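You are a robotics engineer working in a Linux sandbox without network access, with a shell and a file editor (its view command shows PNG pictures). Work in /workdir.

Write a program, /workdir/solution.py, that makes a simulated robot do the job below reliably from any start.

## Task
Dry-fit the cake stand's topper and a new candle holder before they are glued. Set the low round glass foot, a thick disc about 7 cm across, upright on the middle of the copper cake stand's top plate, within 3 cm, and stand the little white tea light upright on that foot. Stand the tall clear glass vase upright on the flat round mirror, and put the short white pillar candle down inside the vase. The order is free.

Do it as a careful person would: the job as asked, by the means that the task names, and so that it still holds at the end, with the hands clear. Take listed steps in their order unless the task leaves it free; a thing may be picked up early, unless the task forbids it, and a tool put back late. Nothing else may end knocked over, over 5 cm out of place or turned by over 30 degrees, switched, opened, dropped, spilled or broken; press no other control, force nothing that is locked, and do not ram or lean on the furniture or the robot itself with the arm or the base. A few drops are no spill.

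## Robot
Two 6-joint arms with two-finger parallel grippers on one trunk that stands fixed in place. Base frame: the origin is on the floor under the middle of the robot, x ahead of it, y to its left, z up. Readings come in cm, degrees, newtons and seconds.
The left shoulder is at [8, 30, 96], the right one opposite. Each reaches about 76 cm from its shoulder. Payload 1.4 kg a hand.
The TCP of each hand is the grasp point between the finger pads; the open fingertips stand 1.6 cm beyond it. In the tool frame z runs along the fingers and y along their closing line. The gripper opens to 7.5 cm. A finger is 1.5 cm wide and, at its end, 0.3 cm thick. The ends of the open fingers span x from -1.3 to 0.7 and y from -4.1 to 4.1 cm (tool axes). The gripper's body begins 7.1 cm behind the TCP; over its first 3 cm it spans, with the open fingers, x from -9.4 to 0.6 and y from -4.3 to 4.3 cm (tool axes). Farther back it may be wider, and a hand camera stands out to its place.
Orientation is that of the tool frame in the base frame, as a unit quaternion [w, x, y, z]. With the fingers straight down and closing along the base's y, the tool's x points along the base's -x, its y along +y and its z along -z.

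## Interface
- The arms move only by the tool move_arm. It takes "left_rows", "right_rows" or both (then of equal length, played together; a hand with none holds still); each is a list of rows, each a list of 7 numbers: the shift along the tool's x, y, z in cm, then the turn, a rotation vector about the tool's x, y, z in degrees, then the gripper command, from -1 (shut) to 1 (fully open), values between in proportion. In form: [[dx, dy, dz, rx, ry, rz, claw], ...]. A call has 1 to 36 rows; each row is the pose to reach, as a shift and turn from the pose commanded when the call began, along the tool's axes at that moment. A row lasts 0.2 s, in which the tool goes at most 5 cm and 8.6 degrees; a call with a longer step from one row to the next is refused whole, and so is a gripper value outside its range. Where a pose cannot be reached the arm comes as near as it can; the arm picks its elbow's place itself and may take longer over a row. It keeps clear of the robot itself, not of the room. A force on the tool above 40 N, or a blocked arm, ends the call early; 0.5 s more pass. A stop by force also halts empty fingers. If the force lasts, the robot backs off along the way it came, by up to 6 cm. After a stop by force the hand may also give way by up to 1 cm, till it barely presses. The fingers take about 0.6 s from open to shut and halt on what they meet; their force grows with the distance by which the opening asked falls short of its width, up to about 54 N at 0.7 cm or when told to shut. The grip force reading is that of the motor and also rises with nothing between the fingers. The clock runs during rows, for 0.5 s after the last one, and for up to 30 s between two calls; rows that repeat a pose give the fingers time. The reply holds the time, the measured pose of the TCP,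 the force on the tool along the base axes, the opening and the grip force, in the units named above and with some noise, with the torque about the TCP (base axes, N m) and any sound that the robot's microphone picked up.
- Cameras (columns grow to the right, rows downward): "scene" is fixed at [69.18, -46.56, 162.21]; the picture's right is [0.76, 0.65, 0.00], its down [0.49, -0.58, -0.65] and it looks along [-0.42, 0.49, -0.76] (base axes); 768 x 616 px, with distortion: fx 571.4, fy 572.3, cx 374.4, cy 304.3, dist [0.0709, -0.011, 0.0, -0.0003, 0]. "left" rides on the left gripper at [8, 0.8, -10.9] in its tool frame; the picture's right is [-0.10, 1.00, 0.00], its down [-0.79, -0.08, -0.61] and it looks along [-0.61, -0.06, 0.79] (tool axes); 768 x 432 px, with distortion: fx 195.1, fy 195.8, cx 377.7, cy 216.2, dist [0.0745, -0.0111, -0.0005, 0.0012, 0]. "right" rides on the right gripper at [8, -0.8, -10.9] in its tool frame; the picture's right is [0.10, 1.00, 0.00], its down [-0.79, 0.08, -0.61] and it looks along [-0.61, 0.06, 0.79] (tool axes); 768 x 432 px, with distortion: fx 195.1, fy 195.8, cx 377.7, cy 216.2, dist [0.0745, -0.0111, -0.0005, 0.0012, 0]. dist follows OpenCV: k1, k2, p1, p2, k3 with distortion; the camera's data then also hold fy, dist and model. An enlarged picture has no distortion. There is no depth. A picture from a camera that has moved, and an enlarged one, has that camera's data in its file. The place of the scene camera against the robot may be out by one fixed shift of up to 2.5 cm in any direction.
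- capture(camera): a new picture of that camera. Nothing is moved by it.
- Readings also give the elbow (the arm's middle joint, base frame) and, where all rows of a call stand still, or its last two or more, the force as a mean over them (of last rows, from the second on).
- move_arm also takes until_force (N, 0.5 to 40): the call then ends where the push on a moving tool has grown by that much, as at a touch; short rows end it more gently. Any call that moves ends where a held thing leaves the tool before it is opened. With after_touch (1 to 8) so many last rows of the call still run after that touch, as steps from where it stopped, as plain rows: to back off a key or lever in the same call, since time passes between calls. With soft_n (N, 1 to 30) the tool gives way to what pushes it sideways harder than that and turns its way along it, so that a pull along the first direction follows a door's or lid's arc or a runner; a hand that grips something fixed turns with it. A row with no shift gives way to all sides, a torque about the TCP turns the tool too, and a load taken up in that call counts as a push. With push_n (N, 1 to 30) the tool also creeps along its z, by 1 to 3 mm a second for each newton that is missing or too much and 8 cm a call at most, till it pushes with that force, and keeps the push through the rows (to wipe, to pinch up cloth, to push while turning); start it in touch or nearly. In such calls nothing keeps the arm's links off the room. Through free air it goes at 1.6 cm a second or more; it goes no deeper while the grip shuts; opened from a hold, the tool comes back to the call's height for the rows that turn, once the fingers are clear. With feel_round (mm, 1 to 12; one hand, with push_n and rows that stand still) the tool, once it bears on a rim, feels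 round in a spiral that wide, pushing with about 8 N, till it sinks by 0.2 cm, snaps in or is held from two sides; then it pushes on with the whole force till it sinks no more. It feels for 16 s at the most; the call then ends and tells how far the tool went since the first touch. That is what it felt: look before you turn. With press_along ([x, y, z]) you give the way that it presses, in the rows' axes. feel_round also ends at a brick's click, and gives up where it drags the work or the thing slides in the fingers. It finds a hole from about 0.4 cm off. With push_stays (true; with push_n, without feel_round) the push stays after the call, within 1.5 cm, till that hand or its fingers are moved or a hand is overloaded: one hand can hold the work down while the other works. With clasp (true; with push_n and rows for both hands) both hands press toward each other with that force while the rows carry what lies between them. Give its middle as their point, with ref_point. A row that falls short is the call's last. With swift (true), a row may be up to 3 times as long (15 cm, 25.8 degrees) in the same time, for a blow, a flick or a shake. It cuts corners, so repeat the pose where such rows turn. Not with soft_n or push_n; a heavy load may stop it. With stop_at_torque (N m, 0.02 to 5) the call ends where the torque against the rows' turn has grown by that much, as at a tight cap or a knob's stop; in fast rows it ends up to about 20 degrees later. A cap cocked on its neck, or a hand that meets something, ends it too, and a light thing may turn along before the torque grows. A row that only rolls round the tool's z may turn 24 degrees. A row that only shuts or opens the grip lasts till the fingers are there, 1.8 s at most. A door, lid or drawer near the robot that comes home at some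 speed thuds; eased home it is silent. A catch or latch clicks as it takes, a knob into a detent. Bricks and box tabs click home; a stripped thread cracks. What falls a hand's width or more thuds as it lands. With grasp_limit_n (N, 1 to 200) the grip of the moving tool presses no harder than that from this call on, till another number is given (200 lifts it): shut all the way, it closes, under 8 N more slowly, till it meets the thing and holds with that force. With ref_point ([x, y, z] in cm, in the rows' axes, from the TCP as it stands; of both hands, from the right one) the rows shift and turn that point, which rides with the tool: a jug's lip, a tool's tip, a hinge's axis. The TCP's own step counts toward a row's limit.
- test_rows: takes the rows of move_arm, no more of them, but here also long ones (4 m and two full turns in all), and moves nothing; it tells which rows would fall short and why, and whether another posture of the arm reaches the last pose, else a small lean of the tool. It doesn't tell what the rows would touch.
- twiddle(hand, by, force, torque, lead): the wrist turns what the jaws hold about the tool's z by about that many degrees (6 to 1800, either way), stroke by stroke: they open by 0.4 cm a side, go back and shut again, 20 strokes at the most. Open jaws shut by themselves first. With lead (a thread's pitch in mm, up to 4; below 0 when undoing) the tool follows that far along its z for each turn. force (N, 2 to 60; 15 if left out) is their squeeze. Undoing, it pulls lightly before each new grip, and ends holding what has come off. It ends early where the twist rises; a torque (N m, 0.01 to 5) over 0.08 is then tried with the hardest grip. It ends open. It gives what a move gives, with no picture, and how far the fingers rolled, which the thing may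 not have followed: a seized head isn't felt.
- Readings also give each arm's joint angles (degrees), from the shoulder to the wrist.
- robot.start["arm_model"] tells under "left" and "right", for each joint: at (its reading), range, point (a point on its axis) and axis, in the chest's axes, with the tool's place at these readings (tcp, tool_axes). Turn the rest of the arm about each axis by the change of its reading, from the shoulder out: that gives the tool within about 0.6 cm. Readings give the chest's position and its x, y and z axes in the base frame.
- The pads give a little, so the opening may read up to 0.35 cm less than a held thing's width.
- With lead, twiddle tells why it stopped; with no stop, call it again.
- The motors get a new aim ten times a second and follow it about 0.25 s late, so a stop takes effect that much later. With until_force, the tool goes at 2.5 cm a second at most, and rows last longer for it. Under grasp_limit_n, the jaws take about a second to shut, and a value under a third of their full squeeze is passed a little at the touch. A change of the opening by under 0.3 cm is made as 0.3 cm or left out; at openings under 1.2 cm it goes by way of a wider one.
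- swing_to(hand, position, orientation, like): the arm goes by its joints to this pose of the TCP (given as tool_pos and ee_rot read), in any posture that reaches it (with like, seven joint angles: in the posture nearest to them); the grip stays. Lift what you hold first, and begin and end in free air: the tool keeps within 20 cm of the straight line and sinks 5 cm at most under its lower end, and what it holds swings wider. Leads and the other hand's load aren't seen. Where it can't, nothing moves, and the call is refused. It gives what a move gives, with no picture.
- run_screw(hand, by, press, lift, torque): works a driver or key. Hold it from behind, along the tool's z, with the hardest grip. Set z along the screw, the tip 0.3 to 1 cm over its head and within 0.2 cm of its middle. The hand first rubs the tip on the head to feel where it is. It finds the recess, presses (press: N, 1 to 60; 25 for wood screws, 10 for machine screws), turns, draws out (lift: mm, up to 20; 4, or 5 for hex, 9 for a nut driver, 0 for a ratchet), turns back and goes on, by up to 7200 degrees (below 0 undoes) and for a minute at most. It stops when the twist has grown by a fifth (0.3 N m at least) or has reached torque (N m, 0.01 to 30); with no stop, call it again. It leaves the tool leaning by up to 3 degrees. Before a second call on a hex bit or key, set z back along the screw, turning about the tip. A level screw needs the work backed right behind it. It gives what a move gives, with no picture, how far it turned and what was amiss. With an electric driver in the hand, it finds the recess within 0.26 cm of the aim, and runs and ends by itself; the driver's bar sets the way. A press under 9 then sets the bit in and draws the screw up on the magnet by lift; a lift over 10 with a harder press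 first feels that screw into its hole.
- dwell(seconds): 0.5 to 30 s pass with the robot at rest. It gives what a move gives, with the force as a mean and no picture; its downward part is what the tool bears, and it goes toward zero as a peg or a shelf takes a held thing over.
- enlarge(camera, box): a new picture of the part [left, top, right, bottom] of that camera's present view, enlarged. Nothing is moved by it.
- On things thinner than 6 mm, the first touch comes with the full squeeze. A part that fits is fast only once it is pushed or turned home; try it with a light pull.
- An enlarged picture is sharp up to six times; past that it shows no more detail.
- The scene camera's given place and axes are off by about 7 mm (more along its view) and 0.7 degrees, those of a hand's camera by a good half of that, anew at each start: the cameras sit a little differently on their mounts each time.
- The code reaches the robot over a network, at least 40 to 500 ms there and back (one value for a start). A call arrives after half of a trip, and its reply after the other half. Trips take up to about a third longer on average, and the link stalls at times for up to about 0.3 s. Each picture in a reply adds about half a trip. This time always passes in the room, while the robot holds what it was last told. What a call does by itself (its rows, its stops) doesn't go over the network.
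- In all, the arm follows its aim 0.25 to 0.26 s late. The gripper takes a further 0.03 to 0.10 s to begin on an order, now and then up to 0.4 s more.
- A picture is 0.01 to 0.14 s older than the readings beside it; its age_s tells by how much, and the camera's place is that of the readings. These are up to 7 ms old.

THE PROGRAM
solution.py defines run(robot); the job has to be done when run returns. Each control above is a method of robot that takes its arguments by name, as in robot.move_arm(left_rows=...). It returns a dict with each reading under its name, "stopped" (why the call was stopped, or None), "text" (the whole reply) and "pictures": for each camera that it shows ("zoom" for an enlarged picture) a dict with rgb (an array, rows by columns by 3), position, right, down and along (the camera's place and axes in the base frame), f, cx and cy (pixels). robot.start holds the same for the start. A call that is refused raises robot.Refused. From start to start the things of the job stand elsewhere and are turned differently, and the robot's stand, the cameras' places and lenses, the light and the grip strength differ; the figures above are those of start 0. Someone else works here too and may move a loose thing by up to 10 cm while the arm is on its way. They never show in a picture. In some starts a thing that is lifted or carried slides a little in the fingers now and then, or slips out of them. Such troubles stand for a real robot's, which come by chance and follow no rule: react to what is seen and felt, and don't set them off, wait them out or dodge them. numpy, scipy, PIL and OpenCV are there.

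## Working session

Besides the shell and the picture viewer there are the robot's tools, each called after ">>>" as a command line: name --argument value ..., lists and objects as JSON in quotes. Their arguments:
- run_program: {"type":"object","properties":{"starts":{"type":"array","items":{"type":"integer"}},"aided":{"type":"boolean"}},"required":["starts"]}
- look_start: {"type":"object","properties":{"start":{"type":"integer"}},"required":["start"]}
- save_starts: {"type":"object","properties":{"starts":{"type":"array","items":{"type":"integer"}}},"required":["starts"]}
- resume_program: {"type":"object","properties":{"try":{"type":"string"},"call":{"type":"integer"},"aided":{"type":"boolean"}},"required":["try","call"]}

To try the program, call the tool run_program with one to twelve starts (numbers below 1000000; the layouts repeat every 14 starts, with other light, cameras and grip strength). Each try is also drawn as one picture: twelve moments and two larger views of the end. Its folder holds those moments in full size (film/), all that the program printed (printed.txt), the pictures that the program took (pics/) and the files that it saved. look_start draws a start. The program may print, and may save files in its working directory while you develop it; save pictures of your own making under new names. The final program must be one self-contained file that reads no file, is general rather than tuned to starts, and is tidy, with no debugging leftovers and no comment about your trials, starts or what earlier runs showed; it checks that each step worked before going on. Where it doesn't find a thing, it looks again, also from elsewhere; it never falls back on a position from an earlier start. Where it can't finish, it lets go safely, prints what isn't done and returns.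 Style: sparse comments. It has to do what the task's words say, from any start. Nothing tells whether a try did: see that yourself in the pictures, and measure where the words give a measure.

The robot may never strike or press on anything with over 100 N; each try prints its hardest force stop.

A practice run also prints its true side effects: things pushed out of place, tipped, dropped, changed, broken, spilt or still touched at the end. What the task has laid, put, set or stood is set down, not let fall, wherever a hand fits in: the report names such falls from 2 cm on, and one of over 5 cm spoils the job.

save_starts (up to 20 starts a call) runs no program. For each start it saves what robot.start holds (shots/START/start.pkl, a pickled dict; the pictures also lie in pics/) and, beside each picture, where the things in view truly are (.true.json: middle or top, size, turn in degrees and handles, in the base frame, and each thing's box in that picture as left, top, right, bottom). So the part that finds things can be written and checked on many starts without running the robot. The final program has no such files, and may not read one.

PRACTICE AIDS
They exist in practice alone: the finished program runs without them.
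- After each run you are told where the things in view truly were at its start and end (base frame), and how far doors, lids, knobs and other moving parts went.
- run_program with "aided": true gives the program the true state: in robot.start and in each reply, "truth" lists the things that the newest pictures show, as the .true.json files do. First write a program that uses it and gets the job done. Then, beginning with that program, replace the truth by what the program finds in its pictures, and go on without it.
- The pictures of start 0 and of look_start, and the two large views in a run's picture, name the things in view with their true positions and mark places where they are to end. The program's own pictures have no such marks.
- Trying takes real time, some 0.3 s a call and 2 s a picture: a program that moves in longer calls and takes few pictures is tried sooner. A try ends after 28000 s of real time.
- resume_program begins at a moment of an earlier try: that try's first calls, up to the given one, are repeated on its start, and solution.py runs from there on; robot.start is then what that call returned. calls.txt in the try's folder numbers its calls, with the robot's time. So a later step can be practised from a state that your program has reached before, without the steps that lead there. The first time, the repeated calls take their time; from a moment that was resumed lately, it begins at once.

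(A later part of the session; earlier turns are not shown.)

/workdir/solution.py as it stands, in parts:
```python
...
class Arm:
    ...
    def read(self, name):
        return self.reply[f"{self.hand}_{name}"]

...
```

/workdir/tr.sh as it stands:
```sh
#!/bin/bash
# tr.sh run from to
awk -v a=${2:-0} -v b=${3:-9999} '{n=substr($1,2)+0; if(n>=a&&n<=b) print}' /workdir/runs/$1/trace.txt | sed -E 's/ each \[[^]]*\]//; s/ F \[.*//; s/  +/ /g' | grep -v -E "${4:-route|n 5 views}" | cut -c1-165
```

```bash
cd /workdir; sed -n 960,1420p solution.py
```

```text
    peaks = coarse == ndimage.maximum_filter(coarse, 3)
    for place in places[peaks][np.argsort(-coarse[peaks])[:2 + len(places) // 6]]:
        move = climb(lambda moves, leeway: likeness(thing, shift(place + moves @ [X, Y]), views, leeway),
                     np.full(2, 0.6 * step), (0.25, 0.12), 25)
        place = place + move @ [X, Y]
        yield sum(likeness(thing, shift([place]), views, leeway)[0] for leeway in (0.25, 0.12)) / 2, place


def patch(middle, reach):
    steps = np.linspace(-reach, reach, int(13 + 1.6 * reach))
    return middle + grid(steps, steps, [0])[:, :, 0]


def aim_error(arm, thing, views):
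    """How far the hand is off: by its own view of a thing and, if it is adrift, by the scene's view of its load."""
    def score(moves, leeway):
        fit = likeness(thing, shift(moves) @ thing.pose, views[:1], leeway)
        if arm.adrift:
            fit += likeness(arm.load, shift(-moves) @ arm.pose @ arm.hold, views[1:], leeway)
        return fit

    if arm.adrift:
        move = climb(score, np.array([0.6, 0.6, 0.4]), (0.4, 0.2, 0.1), 200)
    else:
        move = climb(score, np.array([0.3, 0.3, 1e-3 if arm.sure else 0.25]), (0.2, 0.1, 0.05), 80)
    return move * (score(move[None], 0.1)[0] > 0.8 * thing.least)


def measure_hold(arm, views):
    """Finds how the load has slid and turned in the fingers; a low one shows best in the hand's own view, the first."""
    tool = arm.pose
    pinch, side = apply(tool, np.array(arm.grip.on_tool)), tool[:3, 1]
    axes = np.array([np.cross(side, Z), side, Z])

    def poses(moves):
        return shift(pinch + moves[:, :3] @ axes) @ turn(moves[:, 3:] @ axes[:2]) @ shift(-pinch) @ tool @ arm.hold

    def score(moves, leeway):
        return likeness(arm.load, poses(moves), views if arm.load.tall and arm.sure else views[:1], leeway)

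    sink, lean = (0.6, 0.07) if arm.load.tall else (0.25, 0.03)
    move = climb(score, np.array([0.25, 0.2, sink, lean / 2, lean]), (0.4, 0.2, 0.1), 200)[None]
    if score(move, 0.15)[0] > 0.6 * arm.load.least:
        arm.hold = inv(tool) @ poses(move)[0]


# ---------------------------------------------------------------- looking

WORK_BOX = grid([22, 80], [-42, 44], [TABLE, TABLE + 14]).reshape(-1, 3)
WORK_PLACES = grid(np.arange(22, 82, 0.8), np.arange(-42, 50, 0.8), [TABLE])[:, :, 0]
FINGER_BOX = grid([-3, 3], [-6, 6], [-2.5, 3]).reshape(-1, 3)
OUTLOOKS = {"right": [(5, 36, 107, 22, -30), (35, 40, 105, 22, 0), (30, 44, 106, 28, 60), (55, 44, 106, 28, 50)],
            "left": [(30, 38, 108, 28, 0), (50, 40, 106, 28, -10), (50, 44, 106, 30, -60), (60, 48, 106, 32, -70)]}


class Eyes:
    def __init__(self, robot, room, arms):
        self.robot, self.room, self.arms = robot, room, arms
        self.given = self.pose = given_pose(robot.start["pictures"]["scene"])
        self.chart = None
        self.rounds = 0

    def scene_view(self, points=WORK_BOX, zoom=2.4):
        picture = self.robot.capture(camera="scene")["pictures"]["scene"]
        cover = np.vstack([part for arm in self.arms for part in arm.bulk(arm.joints)])
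        return enlarged(self.robot, "scene", View(picture, self.pose, cover), points, zoom)

    def scene_close(self, thing):
        return [self.scene_view(thing.box(2.5), 1)]

    def hand_view(self, arm):
        """A picture from where the arm stands; it also tells the arm where that truly is."""
        shot = Shot(arm)
        arm.sure = shot.tie(self.chart, (40, 10, 4), 2 * Shot.WANDER if arm.load else Shot.WANDER)
        arm.offset = shot.offset
        return shot.view()

    def close_views(self, arm, wide, *things):
        """The things, enlarged from the hand's view and from the scene camera."""
        points = np.vstack([thing.box(2.5) for thing in things])
        return [enlarged(self.robot, arm.hand, wide, points, 1), self.scene_view(points, 1)]

    def outlooks(self, arm):
        """Poses to look from; after the first round they stray a little."""
        for usual in OUTLOOKS[arm.hand]:
            stray = np.clip(self.rounds - 1, 0, 2) * arm.random.uniform(-1, 1, 5) * [3, 1.5, 0, 2, 10]
            strayed = arm.outlook(*(usual + stray))
            joints = arm.solve(strayed)
            yield strayed if arm.slack(joints) > 0.03 and arm.gaps(joints).min() > 3 else arm.outlook(*usual)

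    def survey(self):
        """Lifts the arms one by one, ties all cameras to the table's grain and finds the things."""
        shots, wide = [], []
        self.rounds += 1
        for arm in self.arms:
            arm.set_fingers(0)
            arm.rise()
            arm.set_fingers(OPEN)
            tips = []
            for pose in self.outlooks(arm):
                arm.travel(pose)
                shots.append(Shot(arm))
                wide.append(enlarged(self.robot, arm.hand, shots[-1].view(), WORK_BOX, 2))
                tips.append(enlarged(self.robot, arm.hand, View(shots[-1].picture, arm.given_mount), FINGER_BOX, 1))
            arm.park()
            measure_mount(arm, tips)
            scene = self.scene_view()
            chart = grain(scene)[0]
            tied = [shot for shot in shots if shot.tie(chart, (56, 10, 4), Shot.OFFSET)]
            if not any(shot.arm is arm for shot in tied):
                raise Trouble(f"the {arm.hand} camera cannot be tied to the table")
            scene.pose = self.pose = adjust(self.given, self.pose, tied)
            views = [scene] + [view.seen_from(shot.view()) for shot, view in zip(shots, wide) if shot in tied]
            self.search(self.room.stand, views)
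        self.chart = sum(grain(view)[0] for view in [scene, *views])
        for thing in self.room.things:
            self.search(thing, views)

    def look_around(self):
        """Views of the whole table from above, from other places each time; the arms end parked."""
        views = []
        self.rounds += 1
        for arm in self.arms:
            for pose in self.outlooks(arm):
                arm.travel(pose)
                view = self.hand_view(arm)
                if arm.sure:
                    views.append(enlarged(self.robot, arm.hand, view, WORK_BOX, 2))
            arm.park()
        return [self.scene_view(), *views]

    def best_sighting(self, thing, views, grids):
        """The likeness and place of the best fit that leaves room for the other things."""
        others = [other for other in self.room.things if not other.missing and other not in self.room.stack_of(thing)]
        found = [sighting for places in grids for sighting in sightings(thing, views, places)]
        free = [(fit, place) for fit, place in found
                if all(norm(place - other.place) > 0.8 * (thing.bulk[0][0] + other.bulk[0][0]) for other in others)]
        return max(free, key=lambda sighting: sighting[0], default=(0, None))

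    def search(self, thing, views):
        """Looks for a thing all over the table and on what it belongs on; tells whether it is seen."""
        stack = self.room.stack_of(thing)
        seats = [patch(lower.top, lower.bulk[-1][0]) for lower in stack[:stack.index(thing)] if not lower.missing]
        fit, place = self.best_sighting(thing, views, [WORK_PLACES, *seats])
        if fit > thing.least:
            thing.pose, thing.missing = shift(place), False
        return fit > thing.least

    def locate(self, thing, views, reach=2.4):
        """Looks for a thing near its last place; tells whether it is seen."""
        fit, place = self.best_sighting(thing, views, [patch(thing.place, reach)])
        if fit > thing.least:
            thing.pose = shift(place)
        return fit > thing.least

    def notice_moves(self, things, views):
        """Follows things that someone has moved across the table; tells whether there were any."""
        moved = False
        for thing in things:
            here = self.best_sighting(thing, views, [patch(thing.place, 1.6)])[0]
            if here < 1.3 * thing.least:
                fit, place = self.best_sighting(thing, views, [patch([*thing.place[:2], TABLE], 12)])
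                if fit > max(thing.least, 1.6 * here):
                    thing.pose, moved = shift(place), True
        return moved


# ---------------------------------------------------------------- the job

ATTEMPTS = 16
MOVES = 10
SEARCHES = 5


def above(pose, height):
    return shift(height * Z) @ pose


def holds(arm):
    least, most = arm.grip.width
    return least < arm.read("grip_width") < most and arm.read("grip_force") > 5


def check_grip(arm, thing):
    if not holds(arm):
        raise Trouble(f"the fingers do not hold the {thing.name}")


class Job:
    def __init__(self, robot):
        self.room = Room()
        self.arms = [Arm(robot, hand, self.room) for hand in HANDS]
        self.eyes = Eyes(robot, self.room, self.arms)
        self.troubles = (Trouble, robot.Refused)
        self.origin = None
        self.searches = 0

    def inspect(self, arm, thing):
        """Looks at a thing, the load and the tall things around; gives a shift of the aim, or None if any was moved."""
        room, eyes = self.room, self.eyes
        wide = eyes.hand_view(arm)
        if arm.load:
            arm.load.pose = arm.pose @ arm.hold
        close = eyes.close_views(arm, wide, thing, arm.load or thing)
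        if arm.load:
            measure_hold(arm, close)
        seen = eyes.locate(thing, close[1:] if arm.adrift else close)
        loose = [other for other in (room.vase, room.candle)
                 if other not in (thing, arm.load) and other in room.undone() and not other.missing]
        if not seen and thing.place[2] < TABLE + 2:
            wide, loose = enlarged(arm.robot, arm.hand, wide, thing.box(11), 2), [thing, *loose]
        if loose and eyes.notice_moves(loose, [wide, eyes.scene_view()]):
            return None
        if not (seen or arm.load):
            raise Trouble(f"the {thing.name} is not where it was")
        return shift(aim_error(arm, thing, close))

    def reach_for(self, move):
        """Brings the fingers to a thing; gives its pose as the hand sees it, or None if things were moved."""
        arm, thing, grip = move.arm, move.thing, move.grip
        arm.grip = grip
        arm.set_fingers(grip.opening)
        arm.travel(above(thing.pose @ move.grasp, grip.rise))
        arm.settle(above(thing.pose @ move.grasp, grip.rise), 0.5)
        nudge = self.inspect(arm, thing)
        if nudge is None:
            return None
        goal = nudge @ thing.pose @ move.grasp
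        arm.glide(above(goal, 0.73 * grip.rise))
        arm.settle(above(goal, 0.73 * grip.rise))
        arm.glide(above(goal, -grip.press))
        if not grip.press and norm((arm.pose - goal)[:3, 3]) < 1.7:
            arm.settle(goal, tries=2)
        if norm((arm.pose - goal)[:3, 3]) > 1.1:
            raise Trouble(f"the fingers did not get to the {thing.name}")
        return nudge @ thing.pose

    def take(self, move, pose):
        arm, thing, grip = move.arm, move.thing, move.grip
        hold = inv(arm.pose) @ pose
        arm.set_fingers(0, grip.force)
        check_grip(arm, thing)
        hold[1, 3] = inv(move.grasp)[1, 3]
        for rider, support in self.room.goals.items():
            if support is thing and rider.stands_on(thing):
                rider.pose, rider.missing = None, True
        arm.load, arm.hold, self.origin = thing, hold, thing.pose
        arm.firm = max(grip.secure, arm.read("grip_width") - grip.give) if len(thing.mishaps) < PATIENCE / 2 else 0
        lifted = above(arm.pose, grip.hover + 0.2)
        arm.glide(lifted)
        arm.settle(lifted, 0.5)
        check_grip(arm, thing)

    def bring(self, arm, support):
        """Carries the load over the support; gives the pose that sets it down and the height of the hand above that."""
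        for _ in range(4):
            cost, grasp = best_release(arm, arm.load, support, inv(arm.hold))
            if cost == np.inf:
                break
            over = above(*release_poses(support, arm.grip, grasp))
            arm.travel(over)
            arm.settle(over, 0.5)
            check_grip(arm, arm.load)
            before = arm.hold
            nudge = self.inspect(arm, support)
            if nudge is not None:
                goal, rise = release_poses(support, arm.grip, grasp @ before @ inv(arm.hold))
                return nudge @ goal, rise
        raise Trouble(f"the {arm.load.name} cannot be brought to the {support.name}")

    def lower(self, arm, goal, rise):
        """Lowers the load in stages, and comes up again if it is held up on the way."""
        arm.glide(above(goal, rise - 1.2))
        arm.settle(above(goal, rise - 1.2))
        for height in sorted({max(0.2, rise - 5.6), 0.2}, reverse=True):
            arm.glide(above(goal, height))
            if arm.pose[2, 3] > goal[2, 3] + height + 1.8:
                arm.glide(above(goal, rise))
                raise Trouble(f"the {arm.load.name} does not go down")
        check_grip(arm, arm.load)

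    def set_down(self, arm, goal):
        """Hands the load's weight to what is under it, lets go and lifts the hand."""
        arm.lag, arm.firm = np.zeros(6), 0
        arm.glide(above(goal, -0.5))
        pose = arm.pose
        arm.set_fingers(min(arm.grip.opening, arm.read("grip_width") + 3))
        self.leave(arm, pose)

    def let_down(self, arm):
        """Opens a little in the vase's mouth and feels that the load is gone; fingers that jam there try higher up."""
        for _ in range(4):
            pose = arm.pose
            arm.set_fingers(arm.read("grip_width") + 0.75)
            arm.set_fingers(arm.grip.width[0] - 0.3)
            if not holds(arm):
                return self.leave(arm, pose)
            arm.set_fingers(0)
            arm.glide(above(pose, 0.6))
            arm.settle(above(pose, 0.6))
        raise Trouble(f"the {arm.load.name} does not leave the fingers")

    def leave(self, arm, pose):
        arm.load.pose = shift((pose @ arm.hold)[:3, 3])
        arm.load, arm.lag = None, np.zeros(6)
        arm.glide(above(pose, arm.grip.rise))

    def deliver(self, arm):
        thing, support = arm.load, self.room.goals[arm.load]
        goal, rise = self.bring(arm, support)
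        self.lower(arm, goal, rise)
        if support.mouth:
            self.let_down(arm)
        else:
            self.set_down(arm, goal)
        thing.pose[2, 3] = support.top[2]
        self.check_placed(thing, self.eyes.close_views(arm, self.eyes.hand_view(arm), thing))

    def push(self, move, pose):
        """The harder the fingertips press, the farther they trail their aim."""
        arm, thing, press, start = move.arm, move.thing, move.grip.press, move.thing.place
        thing.pose = shift(move.push) @ thing.pose
        arm.glide(shift(move.push * (1 + 0.7 * press / norm(move.push))) @ pose @ move.grasp, press)
        arm.lag = np.zeros(6)
        arm.withdraw()
        if not self.eyes.locate(thing, self.eyes.close_views(arm, self.eyes.hand_view(arm), thing), 4):
            raise Trouble(f"the {thing.name} is not seen where it was pushed")
        if norm(thing.place - start) < norm(move.push) / 2:
            thing.mishaps.append((arm, move.grip))
        arm.park()

    def carry_out(self, move):
        for other in self.arms:
            if other is not move.arm:
                other.park()
        pose = self.reach_for(move)
        if pose is not None and move.push is not None:
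            self.push(move, pose)
        elif pose is not None:
            self.take(move, pose)
            self.deliver(move.arm)

    def check_placed(self, thing, views):
        support = self.room.goals[thing]
        if not (self.eyes.locate(thing, views) and thing.stands_on(support)):
            raise Trouble(f"the {thing.name} is not seen on the {support.name}")

    def put_away(self, arm):
        """Sets the load down right there while it is low over the table, else where it stood."""
        thing, grip, arm.firm = arm.load, arm.grip, 0
        if arm.carries_low():
            arm.sink(max(0, (arm.pose @ arm.hold)[2, 3] - TABLE))
            goal, level = arm.pose, TABLE
        else:
            arm.withdraw()
            goals, level = self.origin @ HEADINGS @ inv(arm.hold), self.origin[2, 3]
            goal = goals[stance_costs(arm, goals, grip.rise, grip.opening, [thing], thing).argmin()]
            arm.travel(above(goal, grip.rise))
            arm.settle(above(goal, grip.rise), 0.5)
        self.set_down(arm, goal)
        thing.pose[2, 3] = level

    def recover(self, arm):
        """Brings an arm to rest, with empty fingers; those that could not open are stuck inside something."""
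        if arm.read("grip_width") < arm.opening - 0.2:
            arm.set_fingers(max(0, arm.read("grip_width") - 1.2))
        if arm.load and holds(arm):
            self.put_away(arm)
        elif arm.load:
            thing, arm.load = arm.load, None
            thing.pose, thing.missing = shift([*(arm.pose @ arm.hold)[:2, 3], TABLE]), True
        if arm.read("grip_width") > arm.opening + 0.3:
            arm.set_fingers(min(OPEN, arm.read("grip_width") + 2))
        with contextlib.suppress(Trouble):
            arm.withdraw()
        arm.park()
        arm.set_fingers(OPEN)

    def take_stock(self):
        """Finds all things anew, with the arms out of the way."""
        room, eyes = self.room, self.eyes
        if eyes.chart is None:
            return eyes.survey()
        for arm in self.arms:
            self.recover(arm)
        views = eyes.look_around()
        for thing in room.things:
            lost = thing.missing or thing in room.needed and not (
                eyes.locate(thing, views) or eyes.locate(thing, eyes.scene_close(thing)))
            # Glare can hide the clear foot on the copper plate.
            if lost and not eyes.search(thing, views) and not (thing is room.foot and thing.stands_on(room.stand)):
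                thing.missing = True

    def confirm(self):
        """Looks at the finished work with both hands clear of it."""
        for arm in self.arms:
            arm.park()
        for thing in (self.room.vase, self.room.candle, self.room.light):
            self.check_placed(thing, self.eyes.scene_close(thing))

    def advance(self):
        """Makes the next move; tells whether there was one."""
        move = next_move(self.arms, self.room)
        if not move:
            unseen = [thing.name for thing in self.room.needed if thing.missing]
            if unseen and self.searches < SEARCHES:
                self.searches += 1
                raise Trouble("not seen: " + ", ".join(unseen))
            return False
        try:
            if not move.arm:
                raise Trouble(f"no hand has room to get at the {move.thing.name}")
            self.carry_out(move)
        except self.troubles:
            move.thing.mishaps.append((move.arm, move.grip))
            raise
        return True

    def attempt(self):
        self.take_stock()
        if any(thing.missing for thing in self.room.things):
            self.take_stock()
        for moves in range(MOVES):
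            if not self.advance():
                return self.confirm() if moves and not self.room.undone() else None
        raise Trouble("the things do not stay in place")

    def work(self):
        for _ in range(ATTEMPTS):
            try:
                self.attempt()
                break
            except self.troubles as trouble:
                print(trouble)
        for arm in self.arms:
            try:
                self.recover(arm)
            except self.troubles as trouble:
                print(trouble)
        for thing in self.room.undone():
            print(f"not done: the {thing.name} is not seen on the {self.room.goals[thing].name}")


def run(robot):
    Job(robot).work()
```

```bash
cd /workdir; awk 'length>124{print FILENAME": "FNR": "length}' solution.py; python3 - <<'E'
import ast,re,collections
src=open('solution.py').read()
t=ast.parse(src)
names=collections.Counter(re.findall(r'[A-Za-z_]\w*',src))
for n in ast.walk(t):
    if isinstance(n,(ast.FunctionDef,ast.ClassDef)) and names[n.name]<2: print('unused def',n.name)
    if isinstance(n,ast.Name) and isinstance(n.ctx,ast.Store) and names[n.id]<2: print('unused',n.id,n.lineno)
    if isinstance(n,ast.Attribute) and isinstance(n.ctx,ast.Store) and names[n.attr]<2: print('unused attr',n.attr,n.lineno)
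    if isinstance(n,(ast.Import,ast.ImportFrom)):
        for a in n.names:
            if names[a.asname or a.name]<2: print('unused import',a.name)
for f in ast.walk(t):
    if isinstance(f,ast.FunctionDef):
        st={n.id for n in ast.walk(f) if isinstance(n,ast.Name) and isinstance(n.ctx,ast.Store)}|{a.arg for a in f.args.args}
        ld={n.id for n in ast.walk(f) if isinstance(n,ast.Name) and isinstance(n.ctx,ast.Load)}
        u=st-ld-{'_','self'}
        if u: print(f.name,u)
E
grep -n "open(\|import os\|pickle\|truth" solution.py; python3 -m pyflakes solution.py 2>&1 | head; ./tr.sh 060_start128 85 108
```

```text
unused def run
python3.13: No module named pyflakes
[87] sight glass foot n 16 views 2 fit 0.51 [55.45 6.51 76. ] true None None
[94] sight vase n 15 views 2 fit 0.30 [ 47.72 -23.72 76. ] true None None
[94] sight pillar candle n 15 views 2 fit 0.31 [65. -8.23 76. ] true None None
[94] aim glass foot True [-0.03 0.02 0. ]
[95] glide err [-0.01 0.08 -0.13] z 81.0
[95] settle err [-0.01 0.08 -0.13] rot 0.4
[96] glide err [ 0.04 -0.03 0.86] z 76.9
[97] fingers (0, 200) 6.99 56.8 moved [-0.02 0.04 -0.02] 
[98] glide err [-0.46 0.22 -1.19] z 80.7
[100] settle err [-0.13 0.11 -0.26] rot 0.4
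[101] TROUBLE the left arm was stopped | stopped in row 7 (left hand): the held thing left the tool; the commanded pose is now the measured one 147.4
[102] fingers (7.5,) 7.51 0.0 moved [-0.03 0.07 -0.07] 
[104] fingers (7.5,) 7.51 0.2 moved [-0.12 -0.03 -0.01] 
[106] tie 350 [0. 0.15 0.11]
```

>>> run_program --starts '[130,131,132,133,134]' --aided false

```text
start 130: the program ran to its end; ended at 376 s after 283 calls; force stops 0; side effects: none; picture: runs/061_start130/film.png
truly, at the start (base frame, cm): glass foot middle [46.5, 4.7, 77.2], turned -144.0 degrees; cake stand's top plate top [34.8, 16.8, 97.6], turned -45.0 degrees; tea light middle [33.3, -2.1, 77.8], turned 149.0 degrees; glass foot's top top [46.5, 4.7, 78.5], turned -144.0 degrees; glass vase middle [49.8, -29.3, 85.0], turned -37.0 degrees; round mirror top [38.9, -10.6, 76.3], turned -45.0 degrees; short pillar candle middle [53.2, -3.5, 80.7], turned -127.0 degrees; loaded glue stick middle [43.2, 32.2, 77.6], slid to 0.0 (shut 0.0, open 9.6); glue gun switch middle [46.7, 33.8, 79.0], slid to 0.6 (shut 0.0, open 0.6); cake stand middle [34.9, 16.6, 87.5], turned -45.0 degrees; glue gun middle [51.6, 35.7, 77.3], turned -9.0 degrees; glue gun trigger middle [49.7, 35.2, 77.3], turned to -0.0 degrees (shut 0.0, open 17.0); wire stand middle [55.8, 32.2, 77.4], turned to -0.0 degrees (shut 0.0, open 75.0); tall candle holder middle [61.5, 33.4, 87.8], turned -5.0 degrees; short candle holder middle [60.9, 24.4, 85.8], turned -25.0 degrees; round mirror middle [38.9, -10.6, 76.1], turned -45.0 degrees
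truly, at the end (base frame, cm): glass foot middle [35.0, 17.0, 98.9], turned 176.0 degrees; cake stand's top plate top [34.8, 16.8, 97.6], turned -45.0 degrees; tea light middle [34.8, 17.3, 101.9], turned 169.0 degrees; glass foot's top top [35.0, 17.0, 100.1], turned 176.0 degrees; glass vase middle [38.6, -10.9, 85.3], turned -13.0 degrees; round mirror top [38.9, -10.6, 76.3], turned -45.0 degrees; short pillar candle middle [38.6, -11.0, 81.9], turned -168.0 degrees; cake stand middle [34.9, 16.6, 87.5], turned -45.0 degrees; loaded glue stick middle [43.2, 32.2, 77.6], slid to 0.0 (shut 0.0, open 9.6); glue gun switch middle [46.7, 33.8, 79.0], slid to 0.6 (shut 0.0, open 0.6); glue gun middle [51.6, 35.7, 77.3], turned -9.0 degrees; glue gun trigger middle [49.7, 35.2, 77.3], turned to -0.0 degrees (shut 0.0, open 17.0)
truly, parts that move: loaded glue stick slides from 0 (shut) to 96 (open) mm: 0 at the start, 0 to 0 on the way, 0 at the end; glue gun switch slides from 0 (shut) to 6 (open) mm: 6 at the start, 6 to 6 on the way, 6 at the end; glue gun trigger turns from 0 (shut) to 17 (open) degrees: -0 at the start, -0 to -0 on the way, -0 at the end; wire stand turns from 0 (shut) to 75 (open) degrees: -0 at the start, -0 to -0 on the way, -0 at the end
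the right arm was stopped

start 131: the program ran to its end; ended at 1085 s after 899 calls; force stops 0; side effects: vase foot tipped; ribbon spool was pushed out of place; vase foot was dropped, not set down; glass foot was let fall 19 cm into its place; picture: runs/061_start131/film.png
truly, at the start (base frame, cm): glass foot middle [58.6, 10.4, 77.2], turned 44.0 degrees; cake stand's top plate top [41.9, 16.8, 97.6], turned -45.0 degrees; tea light middle [34.9, -7.8, 77.8], turned -156.0 degrees; glass foot's top top [58.6, 10.4, 78.5], turned 44.0 degrees; glass vase middle [59.4, -23.5, 85.0], turned 35.0 degrees; round mirror top [46.0, -10.6, 76.3], turned -45.0 degrees; short pillar candle middle [61.8, 0.3, 80.7], turned 42.0 degrees; cake stand middle [41.9, 16.6, 87.5], turned -45.0 degrees; loaded glue stick middle [50.2, 32.2, 77.6], slid to 0.0 (shut 0.0, open 9.6); round mirror middle [46.0, -10.6, 76.1], turned -45.0 degrees; glue gun switch middle [53.8, 33.8, 79.0], slid to 0.6 (shut 0.0, open 0.6); glue gun middle [58.7, 35.7, 77.3], turned -9.0 degrees; glue gun trigger middle [56.8, 35.2, 77.3], turned to -0.0 degrees (shut 0.0, open 17.0); bead trim middle [45.4, 3.5, 77.2]; wire stand middle [62.9, 32.2, 77.4], turned to -0.0 degrees (shut 0.0, open 75.0); short candle holder middle [68.0, 24.4, 85.8], turned -25.0 degrees
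truly, at the end (base frame, cm): glass foot middle [74.0, 18.3, 77.2], turned -163.0 degrees; cake stand's top plate top [41.9, 16.8, 97.6], turned -45.0 degrees; tea light middle [34.9, -7.8, 77.8], turned -156.0 degrees; glass foot's top top [74.0, 18.3, 76.0], turned -163.0 degrees; glass vase middle [46.2, -10.3, 85.3], turned 58.0 degrees; short pillar candle middle [46.5, -10.3, 81.9], turned 76.0 degrees; cake stand middle [41.9, 16.6, 87.5], turned -45.0 degrees; loaded glue stick middle [50.2, 32.2, 77.6], slid to 0.0 (shut 0.0, open 9.6); glue gun switch middle [53.8, 33.8, 79.0], slid to 0.6 (shut 0.0, open 0.6)
truly, parts that move: loaded glue stick slides from 0 (shut) to 96 (open) mm: 0 at the start, 0 to 0 on the way, 0 at the end; glue gun switch slides from 0 (shut) to 6 (open) mm: 6 at the start, 6 to 6 on the way, 6 at the end; glue gun trigger turns from 0 (shut) to 17 (open) degrees: -0 at the start, -0 to -0 on the way, -0 at the end; wire stand turns from 0 (shut) to 75 (open) degrees: -0 at the start, -0 to -0 on the way, -0 at the end
the left arm was stopped
not seen: glass foot
not seen: glass foot
not seen: glass foot
not seen: glass foot
not seen: glass foot
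not done: the glass foot is not seen on the cake stand
not done: the tea light is not seen on the glass foot

start 132: the program ran to its end; ended at 286 s after 249 calls; force stops 0; side effects: none; picture: runs/061_start132/film.png
truly, at the start (base frame, cm): glass foot middle [50.3, 9.1, 77.2], turned -112.0 degrees; cake stand's top plate top [39.1, 20.6, 97.6], turned -61.0 degrees; tea light middle [31.8, -3.5, 77.8], turned -45.0 degrees; glass foot's top top [50.3, 9.1, 78.5], turned -112.0 degrees; glass vase middle [50.9, -27.0, 85.0], turned 173.0 degrees; round mirror top [42.4, -7.1, 76.3], turned -45.0 degrees; short pillar candle middle [63.7, 12.4, 80.7], turned -153.0 degrees; cake stand middle [39.1, 20.4, 87.5], turned -61.0 degrees; loaded glue stick middle [46.7, 35.7, 77.6], slid to 0.0 (shut 0.0, open 9.6); glue gun middle [55.2, 39.2, 77.3], turned -9.0 degrees; glue gun trigger middle [53.2, 38.8, 77.3], turned to -0.0 degrees (shut 0.0, open 17.0); wire stand middle [59.3, 35.8, 77.4], turned to -0.0 degrees (shut 0.0, open 75.0); short candle holder middle [64.5, 27.9, 85.8], turned -25.0 degrees; bead trim middle [42.3, 7.5, 77.2]; tall candle holder middle [65.1, 36.9, 87.8], turned -5.0 degrees; round mirror middle [42.4, -7.1, 76.1], turned -45.0 degrees
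truly, at the end (base frame, cm): glass foot middle [39.0, 20.8, 98.9], turned -135.0 degrees; cake stand's top plate top [39.1, 20.6, 97.6], turned -61.0 degrees; tea light middle [38.9, 20.5, 101.9], turned -14.0 degrees; glass foot's top top [39.0, 20.8, 100.1], turned -135.0 degrees; glass vase middle [42.4, -7.3, 85.3], turned -163.0 degrees; round mirror top [42.4, -7.1, 76.3], turned -45.0 degrees; short pillar candle middle [42.2, -6.9, 81.9], turned 137.0 degrees; cake stand middle [39.1, 20.4, 87.5], turned -61.0 degrees; glue gun middle [55.2, 39.2, 77.3], turned -9.0 degrees; glue gun trigger middle [53.2, 38.8, 77.3], turned to -0.0 degrees (shut 0.0, open 17.0)
truly, parts that move: loaded glue stick slides from 0 (shut) to 96 (open) mm: 0 at the start, 0 to 0 on the way, 0 at the end; glue gun trigger turns from 0 (shut) to 17 (open) degrees: -0 at the start, -0 to -0 on the way, -0 at the end; wire stand turns from 0 (shut) to 75 (open) degrees: -0 at the start, -0 to -0 on the way, -0 at the end; glue gun switch slides from 0 (shut) to 6 (open) mm: 6 at the start, 6 to 6 on the way, 6 at the end

start 133: the program ran to its end; ended at 412 s after 318 calls; force stops 0; side effects: none; picture: runs/061_start133/film.png
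truly, at the start (base frame, cm): glass foot middle [63.4, 19.2, 77.2], turned 71.0 degrees; cake stand's top plate top [45.4, 27.4, 97.6], turned -45.0 degrees; tea light middle [32.7, -1.6, 77.8], turned 7.0 degrees; glass foot's top top [63.4, 19.2, 78.5], turned 71.0 degrees; glass vase middle [52.9, -18.8, 85.0], turned 28.0 degrees; round mirror top [49.5, 0.0, 76.3], turned -45.0 degrees; short pillar candle middle [69.9, 0.4, 80.7], turned -138.0 degrees; cake stand middle [45.5, 27.2, 87.5], turned -45.0 degrees; loaded glue stick middle [53.8, 42.8, 77.6], slid to 0.0 (shut 0.0, open 9.6); glue gun middle [62.3, 46.3, 77.3], turned -9.0 degrees; glue gun trigger middle [60.3, 45.8, 77.3], turned to -0.0 degrees (shut 0.0, open 17.0); wire stand middle [66.4, 42.8, 77.4], turned to -0.0 degrees (shut 0.0, open 75.0); bead trim middle [48.9, 14.1, 77.2]; round mirror middle [49.5, 0.0, 76.1], turned -45.0 degrees; short candle holder middle [71.5, 35.0, 85.8], turned -25.0 degrees; tall candle holder middle [72.1, 44.0, 87.8], turned -5.0 degrees
truly, at the end (base frame, cm): glass foot middle [45.6, 27.5, 98.9], turned 32.0 degrees; cake stand's top plate top [45.4, 27.4, 97.6], turned -45.0 degrees; tea light middle [45.3, 27.5, 101.9], turned 56.0 degrees; glass foot's top top [45.6, 27.5, 100.1], turned 32.0 degrees; glass vase middle [49.6, -0.7, 85.3], turned 56.0 degrees; round mirror top [49.5, 0.0, 76.3], turned -45.0 degrees; short pillar candle middle [49.7, -0.9, 81.9], turned -133.0 degrees; cake stand middle [45.5, 27.2, 87.5], turned -45.0 degrees
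truly, parts that move: loaded glue stick slides from 0 (shut) to 96 (open) mm: 0 at the start, 0 to 0 on the way, 0 at the end; glue gun trigger turns from 0 (shut) to 17 (open) degrees: -0 at the start, -0 to -0 on the way, -0 at the end; wire stand turns from 0 (shut) to 75 (open) degrees: -0 at the start, -0 to -0 on the way, -0 at the end; glue gun switch slides from 0 (shut) to 6 (open) mm: 6 at the start, 6 to 6 on the way, 6 at the end
the vase is not seen on the mirror

start 134: the program ran to its end; ended at 1073 s after 742 calls; force stops 0; side effects: none; picture: runs/061_start134/film.png
truly, at the start (base frame, cm): glass foot middle [59.9, 12.1, 77.2], turned 42.0 degrees; cake stand's top plate top [41.9, 16.8, 97.6], turned -45.0 degrees; tea light middle [32.4, -6.6, 77.8], turned 97.0 degrees; glass foot's top top [59.9, 12.1, 78.5], turned 42.0 degrees; glass vase middle [62.6, -26.2, 85.0], turned -97.0 degrees; round mirror top [46.0, -10.6, 76.3], turned -45.0 degrees; short pillar candle middle [62.2, -1.4, 80.7], turned -45.0 degrees; cake stand middle [41.9, 16.6, 87.5], turned -45.0 degrees; loaded glue stick middle [50.2, 32.2, 77.6], slid to 0.0 (shut 0.0, open 9.6); round mirror middle [46.0, -10.6, 76.1], turned -45.0 degrees; glue gun middle [58.7, 35.7, 77.3], turned -9.0 degrees; glue gun trigger middle [56.8, 35.2, 77.3], turned to -0.0 degrees (shut 0.0, open 17.0); bead trim middle [45.4, 3.5, 77.2]; wire stand middle [62.9, 32.2, 77.4], turned to -0.0 degrees (shut 0.0, open 75.0); short candle holder middle [68.0, 24.4, 85.8], turned -25.0 degrees; tall candle holder middle [68.6, 33.4, 87.8], turned -5.0 degrees
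truly, at the end (base frame, cm): glass foot middle [63.0, 17.6, 77.2], turned 40.0 degrees; cake stand's top plate top [41.9, 16.8, 97.6], turned -45.0 degrees; tea light middle [32.4, -6.6, 77.8], turned 97.0 degrees; glass foot's top top [63.0, 17.6, 78.5], turned 40.0 degrees; glass vase middle [46.0, -10.6, 85.3], turned -70.0 degrees; round mirror top [46.0, -10.6, 76.3], turned -45.0 degrees; short pillar candle middle [45.8, -10.1, 81.9], turned -80.0 degrees; cake stand middle [41.9, 16.6, 87.5], turned -45.0 degrees; loaded glue stick middle [50.2, 32.2, 77.6], slid to 0.0 (shut 0.0, open 9.6)
truly, parts that move: loaded glue stick slides from 0 (shut) to 96 (open) mm: 0 at the start, 0 to 0 on the way, 0 at the end; glue gun trigger turns from 0 (shut) to 17 (open) degrees: -0 at the start, -0 to -0 on the way, -0 at the end; wire stand turns from 0 (shut) to 75 (open) degrees: -0 at the start, -0 to -0 on the way, -0 at the end; glue gun switch slides from 0 (shut) to 6 (open) mm: 6 at the start, 6 to 6 on the way, 6 at the end
no hand has room to get at the glass foot
no hand has room to get at the glass foot
no hand has room to get at the glass foot
no hand has room to get at the glass foot
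no hand has room to get at the glass foot
no hand has room to get at the glass foot
no hand has room to get at the glass foot
no hand has room to get at the glass foot
no hand has room to get at the glass foot
no hand has room to get at the glass foot
not done: the glass foot is not seen on the cake stand
not done: the tea light is not seen on the glass foot
```

```bash
cd /workdir; ls runs/061_start131 runs/061_start134; sed -n 1,5p runs/061_start131/calls.txt; grep -n -i "stop\|left the" runs/061_start131/calls.txt | head; ls runs/061_start131/film runs/061_start131/pics | head -40
```

```text
runs/061_start131:
calls.txt
film
film.png
pics
printed.txt
solution.py

runs/061_start134:
calls.txt
film
film.png
pics
printed.txt
solution.py
1 1.5 s move_arm
2 2.5 s move_arm
3 5.2 s move_arm
4 6.7 s move_arm
5 9.4 s move_arm
runs/061_start131/film:
00_0s.png
01_42s.png
02_119s.png
03_177s.png
04_267s.png
05_341s.png
06_488s.png
07_588s.png
08_665s.png
09_801s.png
10_988s.png
11_1085s.png

runs/061_start131/pics:
000_left.json
000_left.png
000_right.json
000_right.png
000_scene.json
000_scene.png
007_right.json
007_right.png
008_zoom.json
008_zoom.png
009_zoom.json
009_zoom.png
011_zoom.json
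011_zoom.png
012_zoom.json
012_zoom.png
013_zoom.json
013_zoom.png
015_right.json
015_right.png
016_zoom.json
016_zoom.png
017_zoom.json
017_zoom.png
018_zoom.json
```

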